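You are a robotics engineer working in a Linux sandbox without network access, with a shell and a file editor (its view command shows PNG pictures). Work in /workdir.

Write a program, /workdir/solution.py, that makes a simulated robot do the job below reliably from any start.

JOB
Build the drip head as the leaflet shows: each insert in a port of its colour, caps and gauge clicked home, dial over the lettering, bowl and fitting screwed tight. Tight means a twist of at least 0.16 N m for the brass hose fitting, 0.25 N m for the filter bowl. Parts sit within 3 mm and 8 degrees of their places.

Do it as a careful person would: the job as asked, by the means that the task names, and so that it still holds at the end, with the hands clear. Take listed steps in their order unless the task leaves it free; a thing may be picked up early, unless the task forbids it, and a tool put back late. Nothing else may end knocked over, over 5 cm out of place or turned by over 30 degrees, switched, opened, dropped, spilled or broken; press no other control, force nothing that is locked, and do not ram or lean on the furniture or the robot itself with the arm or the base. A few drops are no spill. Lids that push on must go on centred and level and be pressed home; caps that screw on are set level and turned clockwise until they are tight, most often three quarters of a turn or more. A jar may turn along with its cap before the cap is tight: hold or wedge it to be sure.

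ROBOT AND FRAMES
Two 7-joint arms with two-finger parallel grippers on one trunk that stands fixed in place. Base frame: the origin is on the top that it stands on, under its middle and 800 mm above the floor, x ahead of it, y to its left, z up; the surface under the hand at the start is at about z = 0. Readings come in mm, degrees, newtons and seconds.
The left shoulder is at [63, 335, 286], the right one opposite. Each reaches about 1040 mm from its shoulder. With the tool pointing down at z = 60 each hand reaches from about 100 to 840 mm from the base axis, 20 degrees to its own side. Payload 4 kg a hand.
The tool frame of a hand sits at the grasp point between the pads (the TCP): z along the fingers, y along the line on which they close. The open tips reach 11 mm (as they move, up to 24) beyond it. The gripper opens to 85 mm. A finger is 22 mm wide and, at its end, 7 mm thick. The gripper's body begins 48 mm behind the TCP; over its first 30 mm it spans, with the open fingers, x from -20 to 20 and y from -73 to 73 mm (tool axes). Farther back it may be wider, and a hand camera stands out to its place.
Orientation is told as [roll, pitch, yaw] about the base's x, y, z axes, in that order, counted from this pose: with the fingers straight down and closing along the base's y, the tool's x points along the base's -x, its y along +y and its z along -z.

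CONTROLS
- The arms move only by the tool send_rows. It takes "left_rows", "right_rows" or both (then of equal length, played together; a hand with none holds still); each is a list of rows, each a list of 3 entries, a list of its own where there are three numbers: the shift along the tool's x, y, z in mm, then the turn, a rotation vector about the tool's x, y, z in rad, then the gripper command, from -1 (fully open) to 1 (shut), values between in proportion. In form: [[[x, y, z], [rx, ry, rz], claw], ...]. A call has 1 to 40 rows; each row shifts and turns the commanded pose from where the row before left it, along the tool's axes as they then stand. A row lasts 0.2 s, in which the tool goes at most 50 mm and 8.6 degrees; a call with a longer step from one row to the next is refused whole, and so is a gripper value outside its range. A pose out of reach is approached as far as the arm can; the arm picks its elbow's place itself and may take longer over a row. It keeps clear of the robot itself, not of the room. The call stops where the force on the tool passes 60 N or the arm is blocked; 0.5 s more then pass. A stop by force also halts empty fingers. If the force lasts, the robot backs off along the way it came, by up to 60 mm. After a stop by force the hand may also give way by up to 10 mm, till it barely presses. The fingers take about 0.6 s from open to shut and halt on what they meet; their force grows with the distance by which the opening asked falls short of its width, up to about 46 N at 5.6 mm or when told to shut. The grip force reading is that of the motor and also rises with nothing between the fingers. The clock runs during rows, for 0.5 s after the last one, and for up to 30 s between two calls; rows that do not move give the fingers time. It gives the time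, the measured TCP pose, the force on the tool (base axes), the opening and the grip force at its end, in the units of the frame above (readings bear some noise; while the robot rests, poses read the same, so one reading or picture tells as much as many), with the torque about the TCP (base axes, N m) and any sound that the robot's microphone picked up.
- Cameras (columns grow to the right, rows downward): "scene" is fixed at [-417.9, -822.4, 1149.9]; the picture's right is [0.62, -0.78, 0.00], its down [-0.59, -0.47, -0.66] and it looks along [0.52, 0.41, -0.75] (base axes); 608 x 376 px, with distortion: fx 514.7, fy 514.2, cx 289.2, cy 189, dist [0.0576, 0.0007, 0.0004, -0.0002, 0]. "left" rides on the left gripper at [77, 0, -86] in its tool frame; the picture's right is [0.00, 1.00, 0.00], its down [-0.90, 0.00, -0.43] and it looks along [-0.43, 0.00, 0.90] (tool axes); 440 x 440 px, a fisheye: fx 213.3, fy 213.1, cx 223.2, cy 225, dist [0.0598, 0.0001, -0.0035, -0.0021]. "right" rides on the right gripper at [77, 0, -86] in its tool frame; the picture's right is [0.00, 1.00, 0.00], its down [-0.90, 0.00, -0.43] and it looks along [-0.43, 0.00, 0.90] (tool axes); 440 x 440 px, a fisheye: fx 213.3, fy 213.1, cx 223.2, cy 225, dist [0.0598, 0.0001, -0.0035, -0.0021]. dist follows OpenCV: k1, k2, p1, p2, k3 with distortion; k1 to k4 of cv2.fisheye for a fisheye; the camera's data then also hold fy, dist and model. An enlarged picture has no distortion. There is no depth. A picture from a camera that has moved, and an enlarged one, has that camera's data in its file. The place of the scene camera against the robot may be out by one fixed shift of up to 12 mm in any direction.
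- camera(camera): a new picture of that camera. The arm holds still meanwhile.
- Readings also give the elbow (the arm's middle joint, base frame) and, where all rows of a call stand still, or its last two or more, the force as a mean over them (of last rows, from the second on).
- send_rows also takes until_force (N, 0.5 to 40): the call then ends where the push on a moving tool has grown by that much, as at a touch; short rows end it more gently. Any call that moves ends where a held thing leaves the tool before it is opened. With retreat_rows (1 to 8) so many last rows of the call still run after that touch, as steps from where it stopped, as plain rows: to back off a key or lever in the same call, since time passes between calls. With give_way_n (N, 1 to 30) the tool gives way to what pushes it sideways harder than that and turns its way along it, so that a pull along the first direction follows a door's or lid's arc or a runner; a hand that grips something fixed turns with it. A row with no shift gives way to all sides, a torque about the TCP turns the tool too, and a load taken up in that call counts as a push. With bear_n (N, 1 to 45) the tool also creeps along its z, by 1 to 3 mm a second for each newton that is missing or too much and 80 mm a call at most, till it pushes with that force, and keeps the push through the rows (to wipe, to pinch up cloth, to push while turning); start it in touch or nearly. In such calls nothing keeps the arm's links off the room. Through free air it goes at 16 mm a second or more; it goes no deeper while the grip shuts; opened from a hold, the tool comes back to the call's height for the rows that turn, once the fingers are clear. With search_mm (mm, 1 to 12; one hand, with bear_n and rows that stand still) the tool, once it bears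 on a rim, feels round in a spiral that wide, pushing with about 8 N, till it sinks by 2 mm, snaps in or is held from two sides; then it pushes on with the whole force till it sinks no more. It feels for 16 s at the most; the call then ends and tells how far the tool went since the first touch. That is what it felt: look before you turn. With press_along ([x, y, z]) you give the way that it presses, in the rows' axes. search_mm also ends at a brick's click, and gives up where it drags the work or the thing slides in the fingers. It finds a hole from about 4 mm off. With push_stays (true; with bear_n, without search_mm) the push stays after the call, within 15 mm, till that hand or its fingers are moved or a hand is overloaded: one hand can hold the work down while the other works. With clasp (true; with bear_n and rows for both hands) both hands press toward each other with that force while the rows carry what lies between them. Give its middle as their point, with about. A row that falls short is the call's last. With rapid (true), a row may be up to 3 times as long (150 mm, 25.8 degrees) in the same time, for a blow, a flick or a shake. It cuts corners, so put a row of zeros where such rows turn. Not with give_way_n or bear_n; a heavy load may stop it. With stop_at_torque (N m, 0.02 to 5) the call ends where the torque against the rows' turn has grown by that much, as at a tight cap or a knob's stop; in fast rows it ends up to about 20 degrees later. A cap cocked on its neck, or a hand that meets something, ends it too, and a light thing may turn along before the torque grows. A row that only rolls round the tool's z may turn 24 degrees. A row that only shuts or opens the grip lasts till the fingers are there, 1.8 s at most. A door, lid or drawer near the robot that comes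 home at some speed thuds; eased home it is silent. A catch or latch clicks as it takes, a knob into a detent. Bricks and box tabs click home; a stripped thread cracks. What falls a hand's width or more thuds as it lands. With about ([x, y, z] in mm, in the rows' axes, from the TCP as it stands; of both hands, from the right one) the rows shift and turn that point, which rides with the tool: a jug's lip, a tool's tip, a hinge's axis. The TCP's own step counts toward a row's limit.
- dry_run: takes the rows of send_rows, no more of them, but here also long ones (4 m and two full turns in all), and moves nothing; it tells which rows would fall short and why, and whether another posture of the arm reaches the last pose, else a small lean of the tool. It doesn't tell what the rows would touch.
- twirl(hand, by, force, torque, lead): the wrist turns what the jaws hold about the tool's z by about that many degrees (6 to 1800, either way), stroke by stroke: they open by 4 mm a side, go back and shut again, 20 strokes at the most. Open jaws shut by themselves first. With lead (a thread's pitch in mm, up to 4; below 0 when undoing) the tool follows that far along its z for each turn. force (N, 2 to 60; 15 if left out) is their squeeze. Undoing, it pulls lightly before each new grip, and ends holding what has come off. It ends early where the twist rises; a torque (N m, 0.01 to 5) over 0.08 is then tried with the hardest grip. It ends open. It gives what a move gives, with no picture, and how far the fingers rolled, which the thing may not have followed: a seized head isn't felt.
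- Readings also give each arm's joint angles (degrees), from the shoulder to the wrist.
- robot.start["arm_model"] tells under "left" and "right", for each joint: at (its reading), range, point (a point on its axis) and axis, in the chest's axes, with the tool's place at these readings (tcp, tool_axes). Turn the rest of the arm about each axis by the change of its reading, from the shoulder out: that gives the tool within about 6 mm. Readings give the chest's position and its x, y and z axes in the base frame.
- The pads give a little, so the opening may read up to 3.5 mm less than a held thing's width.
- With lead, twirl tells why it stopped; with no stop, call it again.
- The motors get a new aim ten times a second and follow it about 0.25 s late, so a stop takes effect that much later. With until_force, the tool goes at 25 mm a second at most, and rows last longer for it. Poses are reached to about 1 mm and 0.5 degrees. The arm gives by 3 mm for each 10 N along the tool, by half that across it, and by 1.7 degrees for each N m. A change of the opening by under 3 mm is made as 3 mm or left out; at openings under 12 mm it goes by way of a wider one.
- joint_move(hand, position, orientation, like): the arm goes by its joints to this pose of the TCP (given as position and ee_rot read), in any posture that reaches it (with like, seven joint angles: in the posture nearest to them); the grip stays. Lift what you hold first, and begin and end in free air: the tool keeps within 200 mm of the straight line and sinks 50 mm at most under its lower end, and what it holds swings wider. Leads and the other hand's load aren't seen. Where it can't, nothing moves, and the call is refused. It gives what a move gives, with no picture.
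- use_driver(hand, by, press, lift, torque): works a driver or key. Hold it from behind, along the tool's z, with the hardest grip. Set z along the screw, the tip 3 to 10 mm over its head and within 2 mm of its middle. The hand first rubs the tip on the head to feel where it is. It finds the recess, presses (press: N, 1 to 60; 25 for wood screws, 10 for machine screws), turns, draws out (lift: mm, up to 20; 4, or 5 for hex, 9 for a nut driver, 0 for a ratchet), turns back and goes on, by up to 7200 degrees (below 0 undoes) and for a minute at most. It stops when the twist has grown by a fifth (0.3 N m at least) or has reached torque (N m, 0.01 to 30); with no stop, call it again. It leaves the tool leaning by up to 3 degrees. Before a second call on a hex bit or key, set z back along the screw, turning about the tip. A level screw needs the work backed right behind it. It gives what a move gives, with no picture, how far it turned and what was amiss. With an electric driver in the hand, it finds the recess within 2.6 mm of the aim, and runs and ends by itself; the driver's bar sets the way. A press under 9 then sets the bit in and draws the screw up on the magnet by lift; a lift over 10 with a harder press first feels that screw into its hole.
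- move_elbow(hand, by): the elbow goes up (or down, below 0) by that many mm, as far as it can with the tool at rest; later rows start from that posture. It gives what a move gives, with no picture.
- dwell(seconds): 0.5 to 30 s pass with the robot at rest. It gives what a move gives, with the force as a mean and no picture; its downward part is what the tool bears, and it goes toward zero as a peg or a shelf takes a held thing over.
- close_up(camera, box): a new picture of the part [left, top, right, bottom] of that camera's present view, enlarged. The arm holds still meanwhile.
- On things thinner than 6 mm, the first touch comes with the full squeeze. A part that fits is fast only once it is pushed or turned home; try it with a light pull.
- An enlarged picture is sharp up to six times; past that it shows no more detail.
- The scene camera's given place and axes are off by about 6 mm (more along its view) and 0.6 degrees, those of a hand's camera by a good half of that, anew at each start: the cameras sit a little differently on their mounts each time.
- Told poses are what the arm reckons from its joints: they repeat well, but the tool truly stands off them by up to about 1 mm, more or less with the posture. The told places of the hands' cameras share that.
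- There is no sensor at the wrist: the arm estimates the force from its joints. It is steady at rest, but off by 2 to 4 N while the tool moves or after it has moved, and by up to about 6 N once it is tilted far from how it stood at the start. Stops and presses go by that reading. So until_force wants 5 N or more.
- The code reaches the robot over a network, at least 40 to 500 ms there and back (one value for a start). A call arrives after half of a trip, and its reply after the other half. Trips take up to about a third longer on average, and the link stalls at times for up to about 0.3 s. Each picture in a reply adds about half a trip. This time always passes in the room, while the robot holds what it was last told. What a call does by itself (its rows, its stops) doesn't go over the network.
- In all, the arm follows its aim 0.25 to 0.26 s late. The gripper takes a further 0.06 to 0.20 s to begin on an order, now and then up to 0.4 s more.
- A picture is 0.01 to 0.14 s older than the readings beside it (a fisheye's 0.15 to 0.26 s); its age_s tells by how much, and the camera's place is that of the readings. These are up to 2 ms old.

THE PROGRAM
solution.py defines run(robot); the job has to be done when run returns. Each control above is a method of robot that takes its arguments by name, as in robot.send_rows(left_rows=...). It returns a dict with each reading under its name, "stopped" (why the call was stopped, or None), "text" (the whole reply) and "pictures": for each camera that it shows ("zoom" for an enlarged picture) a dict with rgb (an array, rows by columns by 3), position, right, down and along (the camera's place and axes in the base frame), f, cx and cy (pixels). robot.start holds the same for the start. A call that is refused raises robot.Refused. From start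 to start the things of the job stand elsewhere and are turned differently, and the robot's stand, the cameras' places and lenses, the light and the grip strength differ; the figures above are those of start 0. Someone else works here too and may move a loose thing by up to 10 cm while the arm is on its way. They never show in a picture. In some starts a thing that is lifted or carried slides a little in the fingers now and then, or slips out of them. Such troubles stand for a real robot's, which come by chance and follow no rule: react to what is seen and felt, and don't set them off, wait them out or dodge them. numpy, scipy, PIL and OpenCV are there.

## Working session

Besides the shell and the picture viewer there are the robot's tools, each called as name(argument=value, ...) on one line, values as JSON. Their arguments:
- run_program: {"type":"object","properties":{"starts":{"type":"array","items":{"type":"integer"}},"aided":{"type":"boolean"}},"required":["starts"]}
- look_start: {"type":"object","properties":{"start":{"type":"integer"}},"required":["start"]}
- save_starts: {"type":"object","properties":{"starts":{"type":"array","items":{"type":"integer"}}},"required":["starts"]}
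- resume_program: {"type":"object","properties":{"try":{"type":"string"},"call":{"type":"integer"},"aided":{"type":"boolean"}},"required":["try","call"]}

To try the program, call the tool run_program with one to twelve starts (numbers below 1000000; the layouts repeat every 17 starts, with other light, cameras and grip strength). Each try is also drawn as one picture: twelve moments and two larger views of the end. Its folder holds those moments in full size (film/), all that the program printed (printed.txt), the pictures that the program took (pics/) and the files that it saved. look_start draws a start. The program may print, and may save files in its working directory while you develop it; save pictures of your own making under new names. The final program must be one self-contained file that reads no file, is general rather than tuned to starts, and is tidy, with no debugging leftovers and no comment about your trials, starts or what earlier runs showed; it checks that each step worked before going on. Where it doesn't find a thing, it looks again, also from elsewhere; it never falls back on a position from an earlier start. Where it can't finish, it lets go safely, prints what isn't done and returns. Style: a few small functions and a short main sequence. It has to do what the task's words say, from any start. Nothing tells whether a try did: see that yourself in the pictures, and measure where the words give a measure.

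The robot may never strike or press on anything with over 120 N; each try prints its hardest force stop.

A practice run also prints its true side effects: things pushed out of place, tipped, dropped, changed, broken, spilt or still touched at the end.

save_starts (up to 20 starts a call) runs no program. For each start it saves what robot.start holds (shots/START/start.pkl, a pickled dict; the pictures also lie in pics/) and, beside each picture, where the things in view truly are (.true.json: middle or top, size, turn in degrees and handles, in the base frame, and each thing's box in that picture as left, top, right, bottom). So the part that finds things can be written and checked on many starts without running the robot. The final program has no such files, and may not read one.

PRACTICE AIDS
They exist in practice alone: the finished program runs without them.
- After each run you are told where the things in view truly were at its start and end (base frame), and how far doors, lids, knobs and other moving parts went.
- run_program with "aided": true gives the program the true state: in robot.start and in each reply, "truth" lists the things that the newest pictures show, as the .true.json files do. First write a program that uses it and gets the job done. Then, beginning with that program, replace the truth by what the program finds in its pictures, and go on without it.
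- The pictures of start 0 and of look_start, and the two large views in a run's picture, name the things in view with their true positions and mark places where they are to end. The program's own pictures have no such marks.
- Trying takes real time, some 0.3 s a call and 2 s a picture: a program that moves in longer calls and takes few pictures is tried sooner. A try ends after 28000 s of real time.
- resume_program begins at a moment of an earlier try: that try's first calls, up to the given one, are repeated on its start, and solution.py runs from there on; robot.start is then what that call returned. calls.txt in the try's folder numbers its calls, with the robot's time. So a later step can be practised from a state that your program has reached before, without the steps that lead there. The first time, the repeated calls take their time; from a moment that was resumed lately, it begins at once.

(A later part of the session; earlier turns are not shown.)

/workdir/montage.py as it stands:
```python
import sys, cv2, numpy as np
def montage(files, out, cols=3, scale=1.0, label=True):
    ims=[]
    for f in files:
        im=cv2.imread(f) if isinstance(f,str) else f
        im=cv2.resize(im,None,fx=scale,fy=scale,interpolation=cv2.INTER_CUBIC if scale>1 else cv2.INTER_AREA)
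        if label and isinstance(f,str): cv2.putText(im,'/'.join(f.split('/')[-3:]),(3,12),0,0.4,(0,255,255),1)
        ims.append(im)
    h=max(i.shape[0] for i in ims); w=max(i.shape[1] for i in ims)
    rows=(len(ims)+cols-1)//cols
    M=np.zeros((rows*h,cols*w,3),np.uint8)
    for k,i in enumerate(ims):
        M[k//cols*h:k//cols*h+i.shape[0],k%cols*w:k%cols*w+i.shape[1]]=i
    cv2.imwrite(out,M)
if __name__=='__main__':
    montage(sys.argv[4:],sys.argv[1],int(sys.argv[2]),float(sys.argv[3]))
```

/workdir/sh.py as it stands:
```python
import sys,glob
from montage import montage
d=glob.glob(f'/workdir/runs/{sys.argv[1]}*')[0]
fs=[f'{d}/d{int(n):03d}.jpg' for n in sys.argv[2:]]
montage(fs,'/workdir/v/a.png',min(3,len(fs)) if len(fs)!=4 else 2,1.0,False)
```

View /workdir/v/a.png

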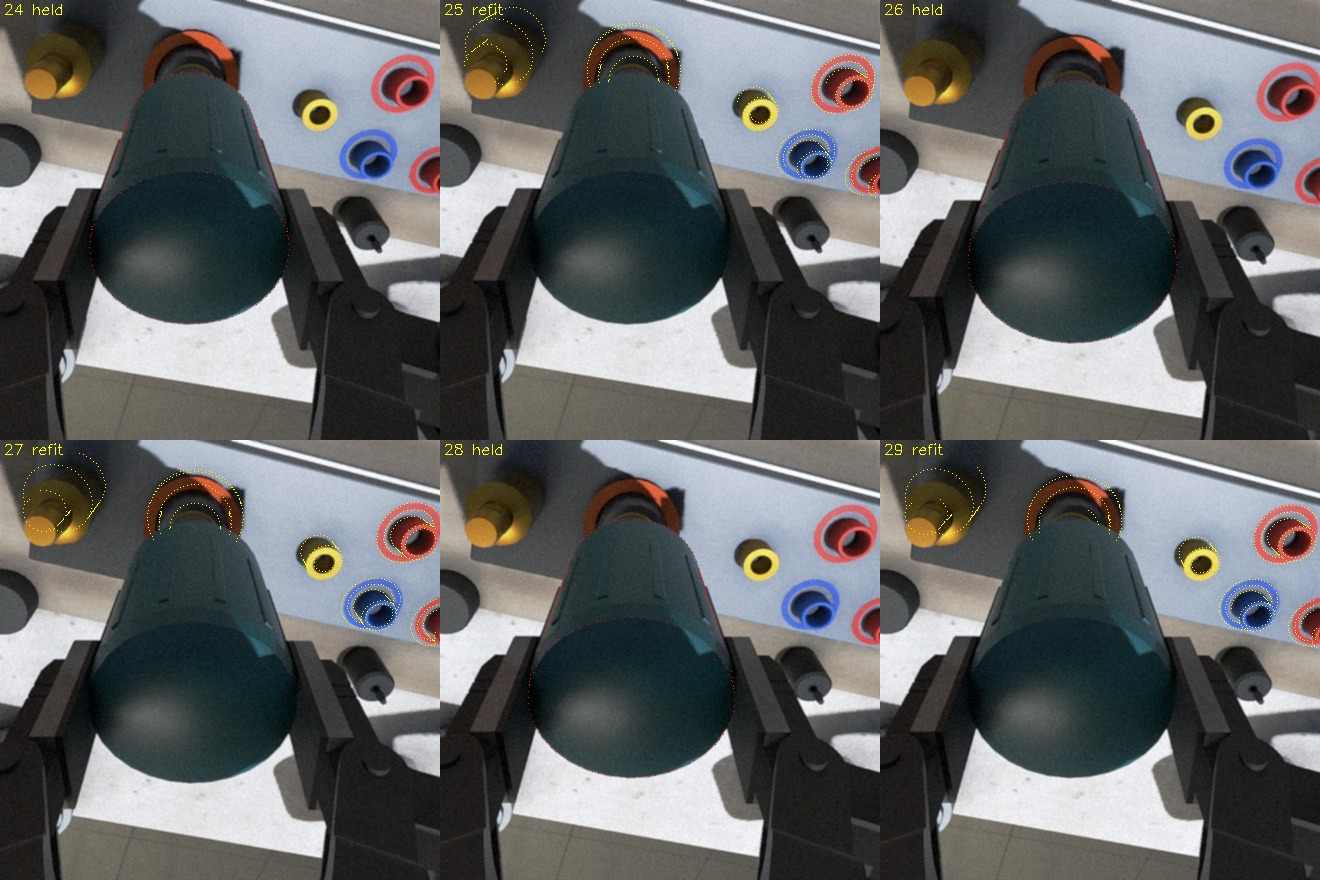

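```bash
cd /workdir; sed -n '60,96p;128,140p;172,186p;210,250p' runs/038_start3/log.txt | cut -c1-200 | sed -E 's/ [0-9]+s [0-9]+r\]/]/; s/  +/ /g' | grep -av "refit True.*xx"
```

```text
[260] feel True went 8.9/16 side [0.9 0.3 0. ] F [0.5 0.4 0.4]
[265] fitting [281.8 275.9 16. ] seat right cost 1.0 (#0, dry 1) t0y-75 > t0y120 w33.4 r7
[266] inspect True n1 0.71 moved 0.3 err [-0.4 -0.1 -0. ] tilt 0 #13
[268] feel False went 45.2/45 side [ 0.1 -0.6 0. ] F [0.6 1.5 1.5]
[273] held 0.61 slid [-0.4 0.5 0.2] rot [ 0.1 -0.2 0. ] op 34.1 err [-0.2 -0.5 -0.3] tilt 0 #14
[273] refit True [58. 58.] by [-0.5 -1. ] at [290.5 -14.2] yaw -0.46 #15
[275] feel True went 25.6/31 side [-0.1 0. 0. ] F [1.7 0.8 1.9]
[278] seated True 1 [68.] err [-0.5 -0.2 -0. ] tilt 0 #16
[281] unwind right None
[284] refit True [20. 64.] by [5.9 0.6] at [ 298.3 -288.5] yaw -0.30 #17
[284] over fitting right t18dy120 dry 0
[288] feel True went 7.8/20 side [ 1. -0.2 0. ] F [1. 0.2 1.7]
[289] send_rows None {} [[299.1, -289.5, 75.0]] [0.0, -0.7, 19.3]
[292] refit True [26. 46.] by [-4.4 0.6] at [291.3 -13. ] yaw -0.38 #18
[292] over fitting left t0y-90 dry 0
[295] feel False went 29.7/30 side [-0.2 0.1 0. ] F [ 0.3 -0.4 0.3]
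[296] twirl None {'fingers rolled': 720.0, 'strokes': 5} [[291.4, -13.2, 87.7]] [0.3, -0.7, 19.5]
[297] twirl the twist at the wrist rose to the torque asked for {'fingers rolled': 322.0, 'strokes': 4} [[290.7, -13.3, 85.5]] [0.4, -0.4, 19.4]
[299] screw None err [ 0.3 0. -0. ] tilt 0
[299] DONE 3 fitting
[303] screen [205. 92.5 38. ] seat left cost 0.7 (#0, dry 0) t0y90 > t0y90 w26.9 r7
[304] inspect True n1 0.82 moved 1.5 err [ 0.2 -0. 0. ] tilt 0 #19
[308] feel False went 44.6/45 side [ 0.1 -0.5 0. ] F [-1. -1.2 -0.5]
[313] held 0.73 slid [ 0.3 -0.1 -0.1] rot [-0.1 0.4 0. ] op 26.0 err [ 0.3 -0.9 0.4] tilt 0 #20
[313] refit True [23. 34.] by [2.6 0.7] at [293.5 -82.3] yaw -0.36 #21
[316] feel True went 20.5/26 side [-0.6 -0.5 0. ] F [ 1. -2.5 1.3]
[319] seated True 1 [80.] err [1.5 0.7 0.6] tilt 0 #22
[319] DONE 4 screen
[321] bowl [371.2 150.8 50. ] seat left cost 0.5 (#0, dry 0) t0y15 > t0y-165 w53.2 r7
[322] inspect True n1 0.79 moved 2.1 #23
[324] feel False went 45.5/45 side [ 0.4 -0.3 -0. ] F [ 1.1 -0.6 0.7]
[329] held 0.68 slid [ 0.4 -0.4 4.2] rot [ 0. 0.3 -0. ] op 53.2 #24
[329] refit True [46. 60.] by [ 4.4 -0.4] at [297.9 -82.7] yaw -0.21 #25
[331] feel True went 45.6/66 side [ 0. -0.4 0. ] F [ 0.5 -1.9 -0.6]
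[333] held 0.70 slid [-0.3 0.3 -0.4] rot [-0.2 -0.3 0. ] op 53.2 #26
[333] refit True [56. 59.] by [-0.3 -0.2] at [297.6 -82.9] yaw -0.09 #27
[337] feel True went 47.1/66 side [-0.2 1.3 0. ] F [ 0.9 -0.4 -0.7]
[395] feel True went 24.7/114 side [0.5 0.7 0. ] F [ 0.1 -0.5 0.9]
[409] refit True [67. 77. 55. 54. 66. 77. 55. 54.] by [-0.4 0.7] at [292.8 -82.8] yaw 2.00 #48
[409] seated False 4 [5. 5. 5.] #49
[422] found bowl [373.2 152.9 49.7] | 0.66 
[427] bowl [373.2 152.9 49.7] seat right cost 0.8 (#0, dry 0) t0y15 > t0y107 w53.2 r7
[428] inspect True n1 0.78 moved 1.3 #54
[432] feel False went 45.4/45 side [ 0.4 -0.6 -0. ] F [1.8 0.4 1.5]
[438] held 0.77 slid [-0.3 0.6 5.8] rot [-0.2 0.6 -0. ] op 53.2 #55
[438] refit True [77. 78.] by [0.5 1.4] at [293.3 -81.4] yaw 2.00 #56
[442] feel True went 50.6/66 side [-0.4 0.4 0. ] F [ 3.4 0.8 -1. ]
[444] held 0.75 slid [0. 0.1 0.1] rot [ 0. 0.4 -0. ] op 53.2 #57
[444] refit True [66. 65.] by [-1. -0.2] at [292.3 -81.6] yaw 2.00 #58
[446] feel True went 54.2/66 side [1.4 0.3 0. ] F [-0.5 0.1 -0.7]
[510] feel True went 23.7/112 side [0.5 0.8 0. ] F [ 0.9 -1.1 0.8]
[527] refit True [34. 48. 47. 40. 70. 65. 68. 67.] by [ 1.5 -1.8] at [292.8 -82.8] yaw 1.85 #79
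[527] seated False 4 [7. 7. 7.] #80
[546] found bowl [369.9 152.5 49.6] | 0.59 
[550] bowl [369.9 152.5 49.6] seat left cost 1.7 (#0, dry 0) t0y-180 > t0y122 w53.2 r7
[551] inspect True n1 0.77 moved 0.4 #85
[555] feel False went 45.8/45 side [0.3 0.1 0. ] F [ 1.2 -1.2 0.8]
[560] held 0.74 slid [-0.2 -0.3 -0.3] rot [-0. 0.2 0. ] op 53.9 #86
[560] refit True [69. 70.] by [-1.1 0.8] at [291.7 -82. ] yaw 1.83 #87
[562] feel True went 55.4/66 side [ 0.2 -0.2 0. ] F [ 1.1 -1. 0.4]
[564] held 0.76 slid [-0.2 -0.1 0.2] rot [-0.1 0. 0. ] op 53.9 #88
[564] refit True [69. 69.] by [-0.3 0.3] at [291.4 -81.7] yaw 1.88 #89
[568] feel True went 56.1/66 side [0.6 0.1 0. ] F [ 0.9 -2.5 2. ]
[570] held 0.76 slid [0.1 0. 0.5] rot [-0.1 -0. 0. ] op 53.9 #90
[570] refit True [69. 67.] by [-0.2 -0.3] at [291.2 -81.9] yaw 1.94 #91
[614] refit True [69. 67.] by [0.2 0.2] at [292. -81.3] yaw 1.90 #107
[617] feel True went 57.3/66 side [-0.1 -0.4 0. ] F [-0.3 -1.5 1.7]
[619] held 0.76 slid [ 0.2 -0. -0.1] rot [ 0. 0. -0.] op 53.9 #108
[619] refit True [68. 69.] by [0.2 0. ] at [292.2 -81.3] yaw 1.89 #109
[621] feel True went 54.5/66 side [0.9 0.1 0. ] F [ 0.8 -0.3 -0.2]
[622] >>> Trying again: the bowl does not go into its seat.
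[627] feel True went 29.2/110 side [ 1.2 -0.2 0. ] F [ 1.6 -0.9 0.4]
[641] refit True [60. 69. 72. 62. 72. 72. 72. 65.] by [ 0.7 -1.7] at [292.9 -83. ] yaw 1.71 #110
[641] seated False 4 [7. 7. 7.] #111
[660] found bowl [370.2 151.6 49.6] | 0.58 
[664] bowl [370.2 151.6 49.6] seat right cost 2.0 (#0, dry 0) t0y-180 > t0y-73 w53.2 r7
[665] inspect True n1 0.80 moved 1.0 #116
[669] feel False went 45.6/45 side [-0.3 -1.1 -0. ] F [0.9 0.2 1.3]
[674] held 0.76 slid [ 0.8 -0.2 0.6] rot [-0.1 0.4 0. ] op 53.9 #117
[674] refit True [35. 38.] by [-4.2 -0.7] at [288.7 -83.7] yaw 1.67 #118
[678] feel True went 55.0/66 side [-0.6 -0.2 0. ] F [0.5 0.6 2. ]
[680] held 0.75 slid [ 0.5 -0.4 -0.2] rot [-0. -0. -0.] op 53.9 #119
[680] refit True [39. 39.] by [-0.1 0.2] at [288.6 -83.5] yaw 1.61 #120
[684] feel True went 55.1/66 side [0. 0.7 0. ] F [ 1.5 -0.4 1. ]
[686] held 0.75 slid [-0. -0.1 -0.3] rot [-0.1 -0. -0. ] op 53.9 #121
[686] refit True [39. 39.] by [ 0.3 -0.2] at [288.9 -83.7] yaw 1.53 #122
[689] feel True went 54.4/66 side [-1.3 -0.8 0. ] F [1.6 0.8 2.6]
[691] held 0.76 slid [0.2 0.5 0. ] rot [-0.2 0.2 0. ] op 53.9 #123
[691] refit True [38. 41.] by [ 1.3 -0.3] at [290.2 -83.9] yaw 1.35 #124
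[694] feel True went 56.9/66 side [0.2 0.5 0. ] F [1.9 0. 1.3]
[696] held 0.76 slid [-0.1 -0.2 0. ] rot [ 0.1 0.1 -0. ] op 53.9 #125
[696] refit True [42. 42.] by [ 0.4 -0.4] at [290.6 -84.4] yaw 1.18 #126
[698] feel True went 57.2/66 side [ 0.4 -1.2 0. ] F [ 1.7 -0.4 2.9]
[700] held 0.76 slid [0.2 0.1 0.2] rot [-0. -0.1 0. ] op 53.9 #127
[700] refit True [46. 46.] by [0.9 0.6] at [291.6 -83.8] yaw 0.90 #128
[704] feel True went 54.8/66 side [-1.4 -0.9 0. ] F [1.7 0.3 1.4]
[706] held 0.76 slid [-0.2 0.1 -0.3] rot [0. 0.2 0. ] op 53.9 #129
[706] refit True [46. 47.] by [0.8 0. ] at [292.4 -83.8] yaw 0.75 #130
[710] feel True went 56.6/66 side [0.1 1.3 0. ] F [1.3 0.1 1.4]
[712] held 0.76 slid [-0.1 -0.2 0.3] rot [ 0.1 0. -0. ] op 53.9 #131
[712] refit True [47. 47.] by [-0.1 -0.3] at [292.3 -84.1] yaw 0.70 #132
[715] feel True went 57.7/66 side [-0.6 1.3 0. ] F [1.1 0.1 1.5]
[718] seated True 1 [66.] #133
[721] refit True [90. 90.] by [1.8 0.7] at [ 300.7 -288.2] yaw 0.80 #134
[721] over bowl right t18uy-44 dry 0
[723] feel True went 6.4/20 side [ 1.1 -0.7 0. ] F [0.8 0.8 2.7]
```

```bash
cd /workdir; sed -n '250,262p' runs/038_start3/log.txt | cut -c1-200 | sed -E 's/ [0-9]+s [0-9]+r\]/]/; s/  +/ /g'; for r in runs/037_start* runs/038_start*; do echo $r $(grep -a -A9 "^\[.*bowl .*seat " $r/log.txt | grep -a "went .*/66" | sed -E 's/.*went ([0-9.]+).*/\1/') "|" $(grep -a -A6 "over bowl left" $r/log.txt | grep -a twirl | sed -E 's/.*rolled.: ([0-9.]+).*, ([0-9.]+)\]\] .*/\1:\2/'); done; python3 sh.py 038_start3 48 56 87 110 118 133
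```

```text
[723] feel True went 6.4/20 side [ 1.1 -0.7 0. ] F [0.8 0.8 2.7]
[724] send_rows None {} [[302.1, -288.8, 75.5]] [-1.8, -0.4, 20.0]
[727] refit True [48. 56.] by [ 1.2 -0.4] at [294.9 -83.8] yaw 1.16 #135
[727] over bowl left t0y-104 dry 0
[731] feel False went 29.3/30 side [0.5 0. 0. ] F [ 0.4 -1.8 -0.1]
[732] twirl None {'fingers rolled': 720.0, 'strokes': 5} [[293.1, -83.6, 116.4]] [-0.9, 0.0, 19.6]
[733] twirl None {'fingers rolled': 720.0, 'strokes': 6} [[292.1, -83.2, 112.8]] [1.0, -0.1, 19.0]
[734] twirl the twist at the wrist rose to the torque asked for {'fingers rolled': 508.0, 'strokes': 7} [[292.7, -83.2, 111.2]] [1.0, 0.4, 19.1]
[736] screw None 
[736] DONE 5 bowl
[742] green insert [ 382.8 -522.2 14. ] seat right cost 2.1 (#0, dry 0) t10dy-60 > t10dy-179 w14 r7
[743] inspect True n1 0.74 moved 1.9 err [-1.2 0.4 -0. ] tilt 0 #136
[747] feel False went 44.7/45 side [ 0. 0.3 -0. ] F [ 1.1 -1.2 0.3]
runs/037_start10 54.7 60.5 | 720.0:114.8 343.0:113.3
runs/037_start11 61.4 | 720.0:114.6 322.0:112.7
runs/037_start12 61.6 | 720.0:113.4 343.0:111.1
runs/037_start13 61.4 | 720.0:114.9 322.0:113.5
runs/037_start5 54.2 56.4 | 720.0:114.4 720.0:111.4 150.0:111.3
runs/037_start6 60.9 | 720.0:114.8 349.0:113.4
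runs/037_start7 |
runs/037_start8 60.9 | 720.0:115.4 333.0:114.8
runs/038_start11 41.5 39.5 48.7 47.0 46.9 47.4 49.2 46.7 46.1 46.4 48.8 47.4 47.1 47.7 55.5 57.1 | 720.0:116.6 720.0:115.9 720.0:111.9 450.0:109.7
runs/038_start12 60.0 | 720.0:114.6 344.0:113.5
runs/038_start14 60.8 | 720.0:116.4 329.0:115.4
runs/038_start15 60.8 | 720.0:112.4 342.0:110.0
runs/038_start16 61.0 | 720.0:114.9 343.0:114.4
runs/038_start3 45.6 47.1 50.6 54.2 55.4 56.1 55.0 55.1 | 720.0:116.4 720.0:112.8 508.0:111.2
runs/038_start4 60.7 | 720.0:116.4 353.0:115.0
runs/038_start5 60.4 | 720.0:114.3 343.0:113.3
runs/038_start7 60.5 | 720.0:114.4 321.0:112.7
runs/038_start9 60.7 | 720.0:115.2 332.0:113.1
```

View /workdir/v/a.png

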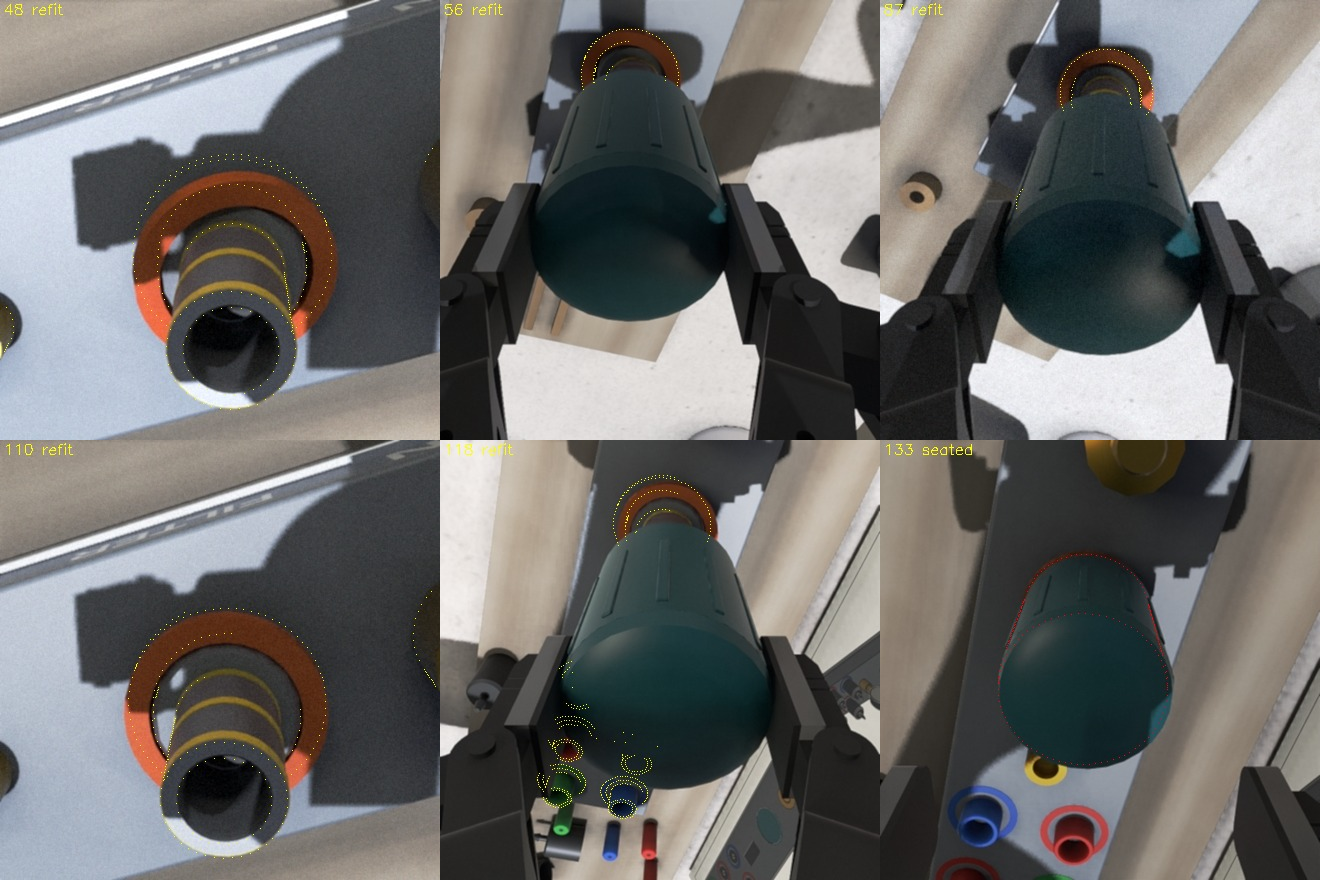

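```bash
cd /workdir; for r in 038_start3 038_start11 037_start5 037_start10 038_start9 038_start4; do echo == $r; sed -n '/SAVED 0/,/DONE 1 seal/p' runs/$r/log.txt | grep -a "press\|seated\|DONE\|>>>" | cut -c1-210 | sed -E 's/ [0-9]+s [0-9]+r\]/]/; s/  +/ /g' | tail -9; done
```

```text
== 038_start3
[151] press leftt0y44 74.1:1 69.0:0 64.2:2 62.5:1 [ 1.6 -1.8 0.9] err [ 2.2 -4. -12. ] tilt 27
[163] press leftt2y-45 73.2:0 71.3:5 70.6:14 69.0:20 67.0:21 65.4:21 64.5:24 62.9:26 [ 2.9 2.8 25.5] err [ -1.8 -3. -11. ] tilt 25
[173] press leftt0y44 73.6:-1 70.1:4 69.1:10 67.9:16 65.8:23 65.4:28 [-2.4 6. 28.4] err [ -1.8 -3. -10. ] tilt 24
[182] press leftt0y-45 74.0:-0 70.1:3 64.9:2 60.4:4 [ 0.8 -2.1 3.7] err [ -2.8 -3. -12. ] tilt 26
[193] press leftt1y44 74.1:1 71.3:4 70.8:12 69.2:20 66.4:24 65.8:27 65.3:32 [-2.4 4.7 32. ] err [ -1.8 -4. -11. ] tilt 25
[200] press leftt0y-45 73.3:1 68.3:1 63.8:1 60.1:2 [ 1.4 -1.2 2.3] err [ -1.8 -4. -11. ] tilt 25
[209] press leftt0y45 73.8:-2 70.7:3 69.7:10 67.6:16 67.1:24 55.1:10 [-0.3 2.4 9.7] err [ 1.2 -4. -13. ] tilt 30
[218] press leftt1y-45 74.6:0 71.1:4 70.5:13 68.9:17 68.6:24 54.2:7 [2.9 1.5 7. ] err [ 2.2 -2. -11. ] tilt 25
[218] DONE 1 seal
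== 038_start11
[4344] seated False 4 [6.] err [50.3 0.7 0.5] tilt 0 #574
[4450] seated True 1 [64.] err [ 0.4 -0.4 -0.5] tilt 0 #580
[4461] press leftt1y-105 84.2:1 83.4:9 83.3:18 82.2:25 [-1.7 8.6 25.1] err [ 0.6 0.7 -0.5] tilt 0
[4461] DONE 17 cap
[4474] >>> Trying again: test drop.
[4491] seated False 4 [20.] #584
[4554] seated True 1 [66.] #596
[4576] press leftt0y-15 121.8:-1 120.6:8 119.5:18 [ 1.2 6. 17.6] 
[4576] DONE 18 gauge
== 037_start5
[150] press leftt0y29 73.9:1 69.6:2 65.0:2 62.8:2 [ 1.3 -1.4 1.5] err [ -1.4 -5.6 -13. ] tilt 25
[158] press leftt0y-60 73.6:-1 70.2:1 63.5:1 [0.9 1.3 0.6] err [ -3.4 -4.6 -12. ] tilt 28
[167] press leftt0y30 74.0:1 69.5:3 65.7:4 60.6:3 56.0:0 [0.3 1.9 0.4] err [ -0.4 -2.6 -12. ] tilt 27
[181] press leftt2y-60 73.2:2 70.5:4 69.3:10 68.9:17 68.2:24 66.8:24 66.1:28 65.1:32 [-0.4 2.2 31.5] err [ -2.4 -1.6 -11. ] tilt 24
[191] press leftt0y30 74.6:1 71.1:3 66.9:4 63.1:6 59.5:7 [ 0.9 -0.8 7.4] err [ -0.4 -3.6 -11. ] tilt 26
[205] press leftt2y-60 74.2:0 69.9:1 67.8:5 67.4:13 63.3:13 62.8:19 61.9:24 61.4:27 60.9:28 58.9:26 [-1.5 1.8 25.7] err [ -2.4 -4.6 -10. ] tilt 21
[218] press leftt1y30 74.8:0 69.7:1 65.8:2 64.3:8 63.2:14 62.4:21 59.8:25 57.2:30 55.3:36 [-2.4 5. 36.5] err [ -0.4 -4.6 -12. ] tilt 26
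[238] press leftt2y-60 74.1:-1 70.9:3 68.2:7 67.4:13 66.3:20 56.2:-0 56.0:5 55.7:8 55.5:11 55.2:15 55.0:17 54.9:19 54.7:21 54.5:23 [ 0.4 3.4 23.4] err [ -2.4 -3.6 -10. ] tilt 23
[238] DONE 1 seal
== 037_start10
[137] press leftt0y-29 75.0:2 74.0:8 68.3:8 [0.7 2.9 8. ] err [ 0. 0.2 -13. ] tilt 0
[145] press leftt0y60 73.8:0 68.7:-0 68.6:0 [-0.2 -0.3 0.4] err [ 0. 0.2 -13. ] tilt 0
[157] press leftt0y-30 73.9:-2 68.8:-1 68.4:4 68.0:11 67.0:17 65.4:18 62.2:17 [-1.6 1.6 17.4] err [ 0. 0.2 -7. ] tilt 1
[164] press leftt0y60 74.4:-1 68.8:-1 64.3:0 63.1:1 [-1.2 0.8 0.6] err [ 0. 0.2 -7. ] tilt 1
[176] press leftt1y-29 73.8:1 69.4:1 63.9:1 62.2:5 62.1:11 62.0:17 59.2:18 56.8:16 [-0.6 2.2 16.2] err [ 0. 0.2 -1. ] tilt 1
[183] press leftt0y60 73.4:-1 68.5:-0 63.5:-0 58.6:-0 [ 0.4 0.6 -0.3] err [ 0. 0.2 -1. ] tilt 1
[200] press leftt1y-29 73.2:-1 68.0:-1 62.6:-1 58.4:0 56.6:6 56.6:10 56.4:15 55.5:18 55.1:21 55.1:24 55.0:26 54.9:28 54.8:31 [-0.3 5.9 30.8] err [ 0. 0.2 -0. ] tilt 0
[223] press leftt1y60 73.4:-0 68.7:-1 63.8:-2 58.5:-2 55.4:1 55.3:3 55.3:6 55.2:9 55.1:11 55.1:14 55.1:17 55.0:19 55.0:22 54.9:24 54.9:26 54.9:28 54.8:31 54.8:34 [-1.3 5.5 33.6] err [ 0. 0.2 -0. 
[223] DONE 1 seal
== 038_start9
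[137] press rightt1y180 74.9:3 71.6:6 70.7:12 67.5:9 [-1.2 1.5 8.6] err [ -0.9 -2.1 -12. ] tilt 1
[144] press rightt0y90 74.7:2 68.9:2 68.0:1 [-0.1 -1.5 1.4] err [ -0.9 -2.1 -12. ] tilt 1
[153] press rightt1y-180 74.0:2 68.7:1 66.6:6 63.8:8 62.6:8 [-1.8 -1.2 8.4] err [-0.9 -2.1 -8. ] tilt 0
[161] press rightt0y90 74.3:2 69.0:2 64.5:2 62.8:3 [-1. -1.2 3. ] err [-0.9 -2.1 -7. ] tilt 0
[171] press rightt1y180 73.3:1 68.9:1 64.5:2 62.3:8 57.5:9 [-1.6 -0.4 9. ] err [-0.9 -2.1 -2. ] tilt 0
[180] press rightt0y90 73.8:2 68.9:2 64.0:2 58.6:2 57.9:2 [0. 0.1 2.2] err [-0.9 -2.1 -2. ] tilt 0
[198] press rightt1y180 74.4:2 69.3:2 64.7:2 59.7:2 57.2:7 55.2:9 54.6:14 54.4:18 54.3:20 54.4:24 54.3:27 54.2:30 [-2.3 -4.5 30.3] err [-0.9 -2.1 -0. ] tilt 0
[217] press rightt1y90 74.1:3 69.6:2 64.0:2 59.8:2 55.1:3 55.0:8 54.8:13 55.4:12 54.5:17 54.3:22 54.3:24 54.2:27 54.0:31 53.7:33 53.6:36 [-3.2 -5.8 36. ] err [-0.9 -2.1 -0. ] tilt 0
[217] DONE 1 seal
== 038_start4
[139] press leftt0y-14 73.7:2 69.7:4 67.1:4 [ 1. -3.6 4.5] err [ -3.3 -2.3 -13. ] tilt 15
[147] press leftt0y-104 73.5:3 71.8:6 69.9:12 66.7:8 [-1. 1. 8.] err [ -2.3 -1.3 -12. ] tilt 12
[159] press leftt0y-14 73.7:2 71.9:7 69.5:12 65.9:12 62.9:15 62.4:16 [-0.5 -0.7 16.1] err [-1.3 -0.3 -8. ] tilt 3
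[169] press leftt0y-104 73.8:3 69.1:2 63.9:1 63.2:7 63.1:10 62.7:11 62.1:12 [ 1.3 -0.1 11.5] err [-1.3 -0.3 -7. ] tilt 1
[180] press leftt0y-14 73.8:2 68.4:1 63.1:3 62.5:8 59.6:17 58.8:15 57.2:16 [ 0.4 0.1 16. ] err [-1.3 -0.3 -2. ] tilt 2
[191] press leftt0y-104 74.3:2 69.1:0 64.1:2 59.3:3 58.2:6 57.9:10 57.3:8 [ 1.1 -0.1 8. ] err [-1.3 -0.3 -2. ] tilt 1
[207] press leftt0y-14 74.3:2 69.7:1 64.4:3 59.5:-0 57.3:7 56.2:15 55.4:20 54.6:25 54.5:30 54.4:33 [-0.7 3.5 33. ] err [-1.3 -0.3 -0. ] tilt 0
[223] press leftt0y-104 74.4:3 69.1:1 63.7:3 59.1:2 55.6:4 55.4:11 55.0:16 54.7:22 54.6:26 54.4:32 54.3:36 [-0.5 4. 35.6] err [-1.3 -0.3 -0. ] tilt 0
[223] DONE 1 seal
```

```bash
cd /workdir; ls runs/038_start3 | grep -v "^d[0-9]" | tr '\n' ' '; for r in runs/037_start* runs/038_start*; do echo $r $(sed -n '/SAVED 0/,/DONE 1 seal/p' $r/log.txt | grep -a "seated True" | tail -1 | sed -E 's/.*err/err/; s/  +/ /g') "|" $(sed -n '/SAVED 0/,/DONE 1 seal/p' $r/log.txt | grep -a "press" | sed -E 's/.*tilt //' | tr '\n' ' ') ; done; for r in 038_start3 038_start11 037_start5 038_start4 038_start9; do sed -n '/SAVED 0/,/DONE 1 seal/p' runs/$r/log.txt | grep -av "press\|found" | tail -12 | grep -a "seal\|refit\|seated" | cut -c1-150 | sed -E 's/ [0-9]+s [0-9]+r\]/]/; s/  +/ /g'; done
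```

```text
calls.txt film film.png log.txt miss0872.pkl pics printed.txt sides.txt solution.py state00.pkl state01.pkl state02.pkl state03.pkl state04.pkl state05.pkl state06.pkl state07.pkl state08.pkl state09.pkl state10.pkl state11.pkl state12.pkl state13.pkl state14.pkl state15.pkl state16.pkl state17.pkl state18.pkl runs/037_start10 err [ 0.2 2.3 -0. ] tilt 15 #3 | 0 0 1 1 1 1 0 0
runs/037_start11 err [-0.3 -3.3 4. ] tilt 23 #9 | 20 21 23 24 24 24 24 24 23 23 23 23 23 27 26 26 25 25 23 23 23 23 22 26 22 22 22 22 21 23 21 23 22 22 21 22 20 0 0 0 0
runs/037_start12 err [ 0.3 1.3 -1. ] tilt 10 #3 | 3 1 0 0 0 0 0 0
runs/037_start13 err [-0.4 -1.6 1. ] tilt 17 #3 | 1 0 0 0 0 0 0 0
runs/037_start5 err [-0. -1. 1.] tilt 19 #3 | 21 21 25 28 27 24 26 21 26 23
runs/037_start6 err [-0.6 0.6 1. ] tilt 14 #3 | 0 0 0 0 0 0 0 0
runs/037_start7 err [-0.2 0.3 3. ] tilt 24 #3 | 5 0 3 0 0 0 0 0
runs/037_start8 err [-1. 0.8 1. ] tilt 15 #3 | 6 1 1 1 1 1 0 0
runs/038_start11 [4554 8071s 11821r] seated True 1 [66.] #596 | 90 0 0 0 0 0 0 [4576 8109s 11863r] press leftt0y-15 121.8:-1 120.6:8 119.5:18 [ 1.2 6. 17.6]
runs/038_start12 err [0.6 0.8 1. ] tilt 14 #3 | 10 0 1 1 1 1 0 0
runs/038_start14 err [-0.5 -1.4 1. ] tilt 16 #3 | 17 20 1 1 1 0 0 0
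runs/038_start15 err [-1. 0.2 0. ] tilt 9 #3 | 5 3 1 1 1 1 1 0
runs/038_start16 err [-1. 2.8 -0. ] tilt 14 #3 | 1 0 1 1 1 1 0 0
runs/038_start3 err [ 1.6 -1.2 1. ] tilt 17 #3 | 26 25 27 25 24 26 25 25 30 25
runs/038_start4 err [-0.6 -2.7 1. ] tilt 17 #3 | 15 12 3 1 2 1 0 0
runs/038_start5 err [ 1.9 -0.6 -0. ] tilt 17 #3 | 4 4 0 0 0 0 0 0
runs/038_start7 err [-1.7 -1.3 1. ] tilt 13 #3 | 3 3 1 0 2 1 0 0
runs/038_start9 err [0.4 1.4 1. ] tilt 15 #3 | 1 1 0 0 0 0 0 0
[107] seal [296.6 144.7 24. ] seat left cost 1.8 (#0, dry 0) t0y-0 > t0y45 w26 r19
[115] refit True [54. 54.] by [0.3 1.2] at [298.6 -82.2] yaw -0.38 #2
[120] seated True 1 [] err [ 1.6 -1.2 1. ] tilt 17 #3
[123] refit True [46. 51.] by [-1.5 -1.8] at [297.2 -84. ] yaw -0.43 #4
[123] over seal left t0y45 dry 0
[218] DONE 1 seal
[4547] refit True [73. 71.] by [ 0.8 -0.2] at [300.2 -8. ] yaw 0.27 #595
[4554] seated True 1 [66.] #596
[4566] refit True [83. 76. 72. 68. 83. 76. 73. 69.] by [-0.8 0.2] at [299.4 -7.8] yaw -0.03 #597
[4569] refit True [79. 79.] by [0.1 0.1] at [299.5 -7.7] yaw 0.02 #598
[115] refit True [75. 78.] by [-0.8 1.6] at [ 297. -182.] yaw -0.15 #2
[119] seated True 1 [] err [-0. -1. 1.] tilt 19 #3
[122] refit True [58. 64.] by [-1.4 -0.6] at [ 295.6 -182.6] yaw -0.25 #4
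[122] over seal left t0y30 dry 0
[238] DONE 1 seal
[126] refit True [85. 59. 60. 58. 85. 58. 60. 57.] by [ 0.8 -0.6] at [298.4 -83.7] yaw 0.60 #2
[126] seated True 4 [] err [-0.6 -2.7 1. ] tilt 17 #3
[129] refit True [53. 55.] by [-1.7 0.4] at [296.7 -83.3] yaw 0.64 #4
[129] over seal left t0y-14 dry 0
[223] DONE 1 seal
[108] seal [297.2 344.9 23.9] seat right cost 3.1 (#0, dry 0) t7uy-105 > t7uy180 w26 r19
[118] refit True [93. 93.] by [-1.1 -0.1] at [297.4 116.4] yaw -0.35 #2
[123] seated True 1 [] err [0.4 1.4 1. ] tilt 15 #3
[126] refit True [47. 50.] by [-0.3 -1.6] at [297.1 114.9] yaw -0.37 #4
[126] over seal right t0y180 dry 0
[217] DONE 1 seal
```

```bash
cd /workdir; for r in 038_start3 037_start5 037_start11 038_start14 037_start7; do echo == $r; sed -n '/SAVED 0/,/DONE 1 seal/p' runs/$r/log.txt | grep -a "press\|seated" | cut -c1-210 | sed -E 's/ [0-9]+s [0-9]+r\]/]/; s/  +/ /g' | head -4; done;  sed -n '1,/SAVED 1/p' runs/038_start11/log.txt | grep -a "press\|seated\|DONE\|>>>" | cut -c1-210 | sed -E 's/ [0-9]+s [0-9]+r\]/]/; s/  +/ /g' | head -14; python3 - <<'E'
import cv2,numpy as np
ims=[cv2.imread(f'/workdir/runs/{r}/d{n:03d}.jpg') for r,n in (('038_start3',3),('038_start3',4),('037_start5',3),('037_start5',4),('037_start11',9),('038_start14',4))]
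cv2.imwrite('/workdir/v/a.png',np.vstack([np.hstack(ims[:3]),np.hstack(ims[3:])]))
E
```

```text
== 038_start3
[120] seated True 1 [] err [ 1.6 -1.2 1. ] tilt 17 #3
[133] press leftt0y45 74.4:2 69.9:2 68.2:3 [ 2.5 -3.6 2.8] err [ 1.2 -4. -11. ] tilt 26
[144] press leftt1y-45 73.8:1 71.0:5 70.5:10 70.2:14 68.2:14 [ 1. 3.3 14.1] err [ 1.2 -4. -11. ] tilt 25
[151] press leftt0y44 74.1:1 69.0:0 64.2:2 62.5:1 [ 1.6 -1.8 0.9] err [ 2.2 -4. -12. ] tilt 27
== 037_start5
[119] seated True 1 [] err [-0. -1. 1.] tilt 19 #3
[131] press leftt0y30 74.8:0 70.5:2 69.0:3 67.1:4 [ 2. -2.6 4.1] err [ -1.4 -3.6 -12. ] tilt 21
[141] press leftt1y-60 74.1:0 69.4:2 69.0:4 69.0:5 68.6:9 [-1.2 1.2 8.6] err [ -1.4 -3.6 -12. ] tilt 21
[150] press leftt0y29 73.9:1 69.6:2 65.0:2 62.8:2 [ 1.3 -1.4 1.5] err [ -1.4 -5.6 -13. ] tilt 25
== 037_start11
[125] seated True 1 [] err [ 1.5 -3.4 1. ] tilt 21 #3
[138] press rightt0y120 73.6:2 70.0:2 68.9:4 68.6:5 [-1.9 0.6 5.3] err [ 1. -3. -12.] tilt 20
[146] press rightt0y30 74.2:-0 69.6:2 67.8:4 [ 0.8 -1.5 3.5] err [ 1. -4. -12.] tilt 21
[158] press rightt0y120 73.7:-1 70.4:2 68.5:10 67.7:16 67.4:21 67.2:28 [-1.4 -3. 28.2] err [ 2. -3. -12.] tilt 23
== 038_start14
[124] seated True 1 [] err [-0.5 -1.4 1. ] tilt 16 #3
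[137] press leftt0y180 75.1:3 73.0:8 65.8:4 [ 0.8 -0.3 4. ] err [ -0.7 -2.2 -13. ] tilt 17
[148] press leftt1y89 73.8:2 72.8:10 70.4:14 68.9:14 68.6:18 [-2.5 3.5 17.7] err [ 1.3 -1.2 -12. ] tilt 20
[156] press leftt0y180 75.1:5 72.4:9 69.9:13 65.2:12 63.3:12 [ 2.4 -0.5 12.2] err [ 1.3 0.8 -9. ] tilt 1
== 037_start7
[123] seated True 1 [] err [-0.2 0.3 3. ] tilt 24 #3
[136] press leftt1y180 75.5:5 72.2:10 69.4:12 68.9:20 [-0.9 4.2 19.6] err [ 1.2 -2. -13. ] tilt 5
[144] press leftt0y90 73.3:2 70.6:9 67.8:8 [-0.3 3.8 8.5] err [ 2.2 -3. -12. ] tilt 0
[155] press leftt0y-180 73.8:1 69.0:2 67.4:13 65.7:19 65.2:22 63.9:25 [-1.5 2.5 24.7] err [ 2.2 -3. -9. ] tilt 3
[119] >>> Trying again: test drop.
[134] seated False 4 [] err [ -0.8 -22.8 -3. ] tilt 43 #3
[211] >>> Trying again: no loose seal is to be seen.
[226] seated False 4 [] err [ -0.6 -22.4 -3. ] tilt 43 #9
[293] >>> Trying again: no loose seal is to be seen.
[308] seated False 4 [] err [ -1.1 -22.7 -3. ] tilt 43 #11
[372] >>> Trying again: no loose seal is to be seen.
[387] seated False 4 [] err [ -0.6 -22.2 -3. ] tilt 43 #13
[454] >>> Trying again: no loose seal is to be seen.
[469] seated False 4 [] err [ -1.2 -22.6 -3. ] tilt 43 #15
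[533] >>> Trying again: no loose seal is to be seen.
[548] seated False 4 [] err [ -0.6 -22.3 -3. ] tilt 43 #17
[615] >>> Trying again: no loose seal is to be seen.
[630] seated False 4 [] err [ -1.3 -22.9 -3. ] tilt 43 #19
```

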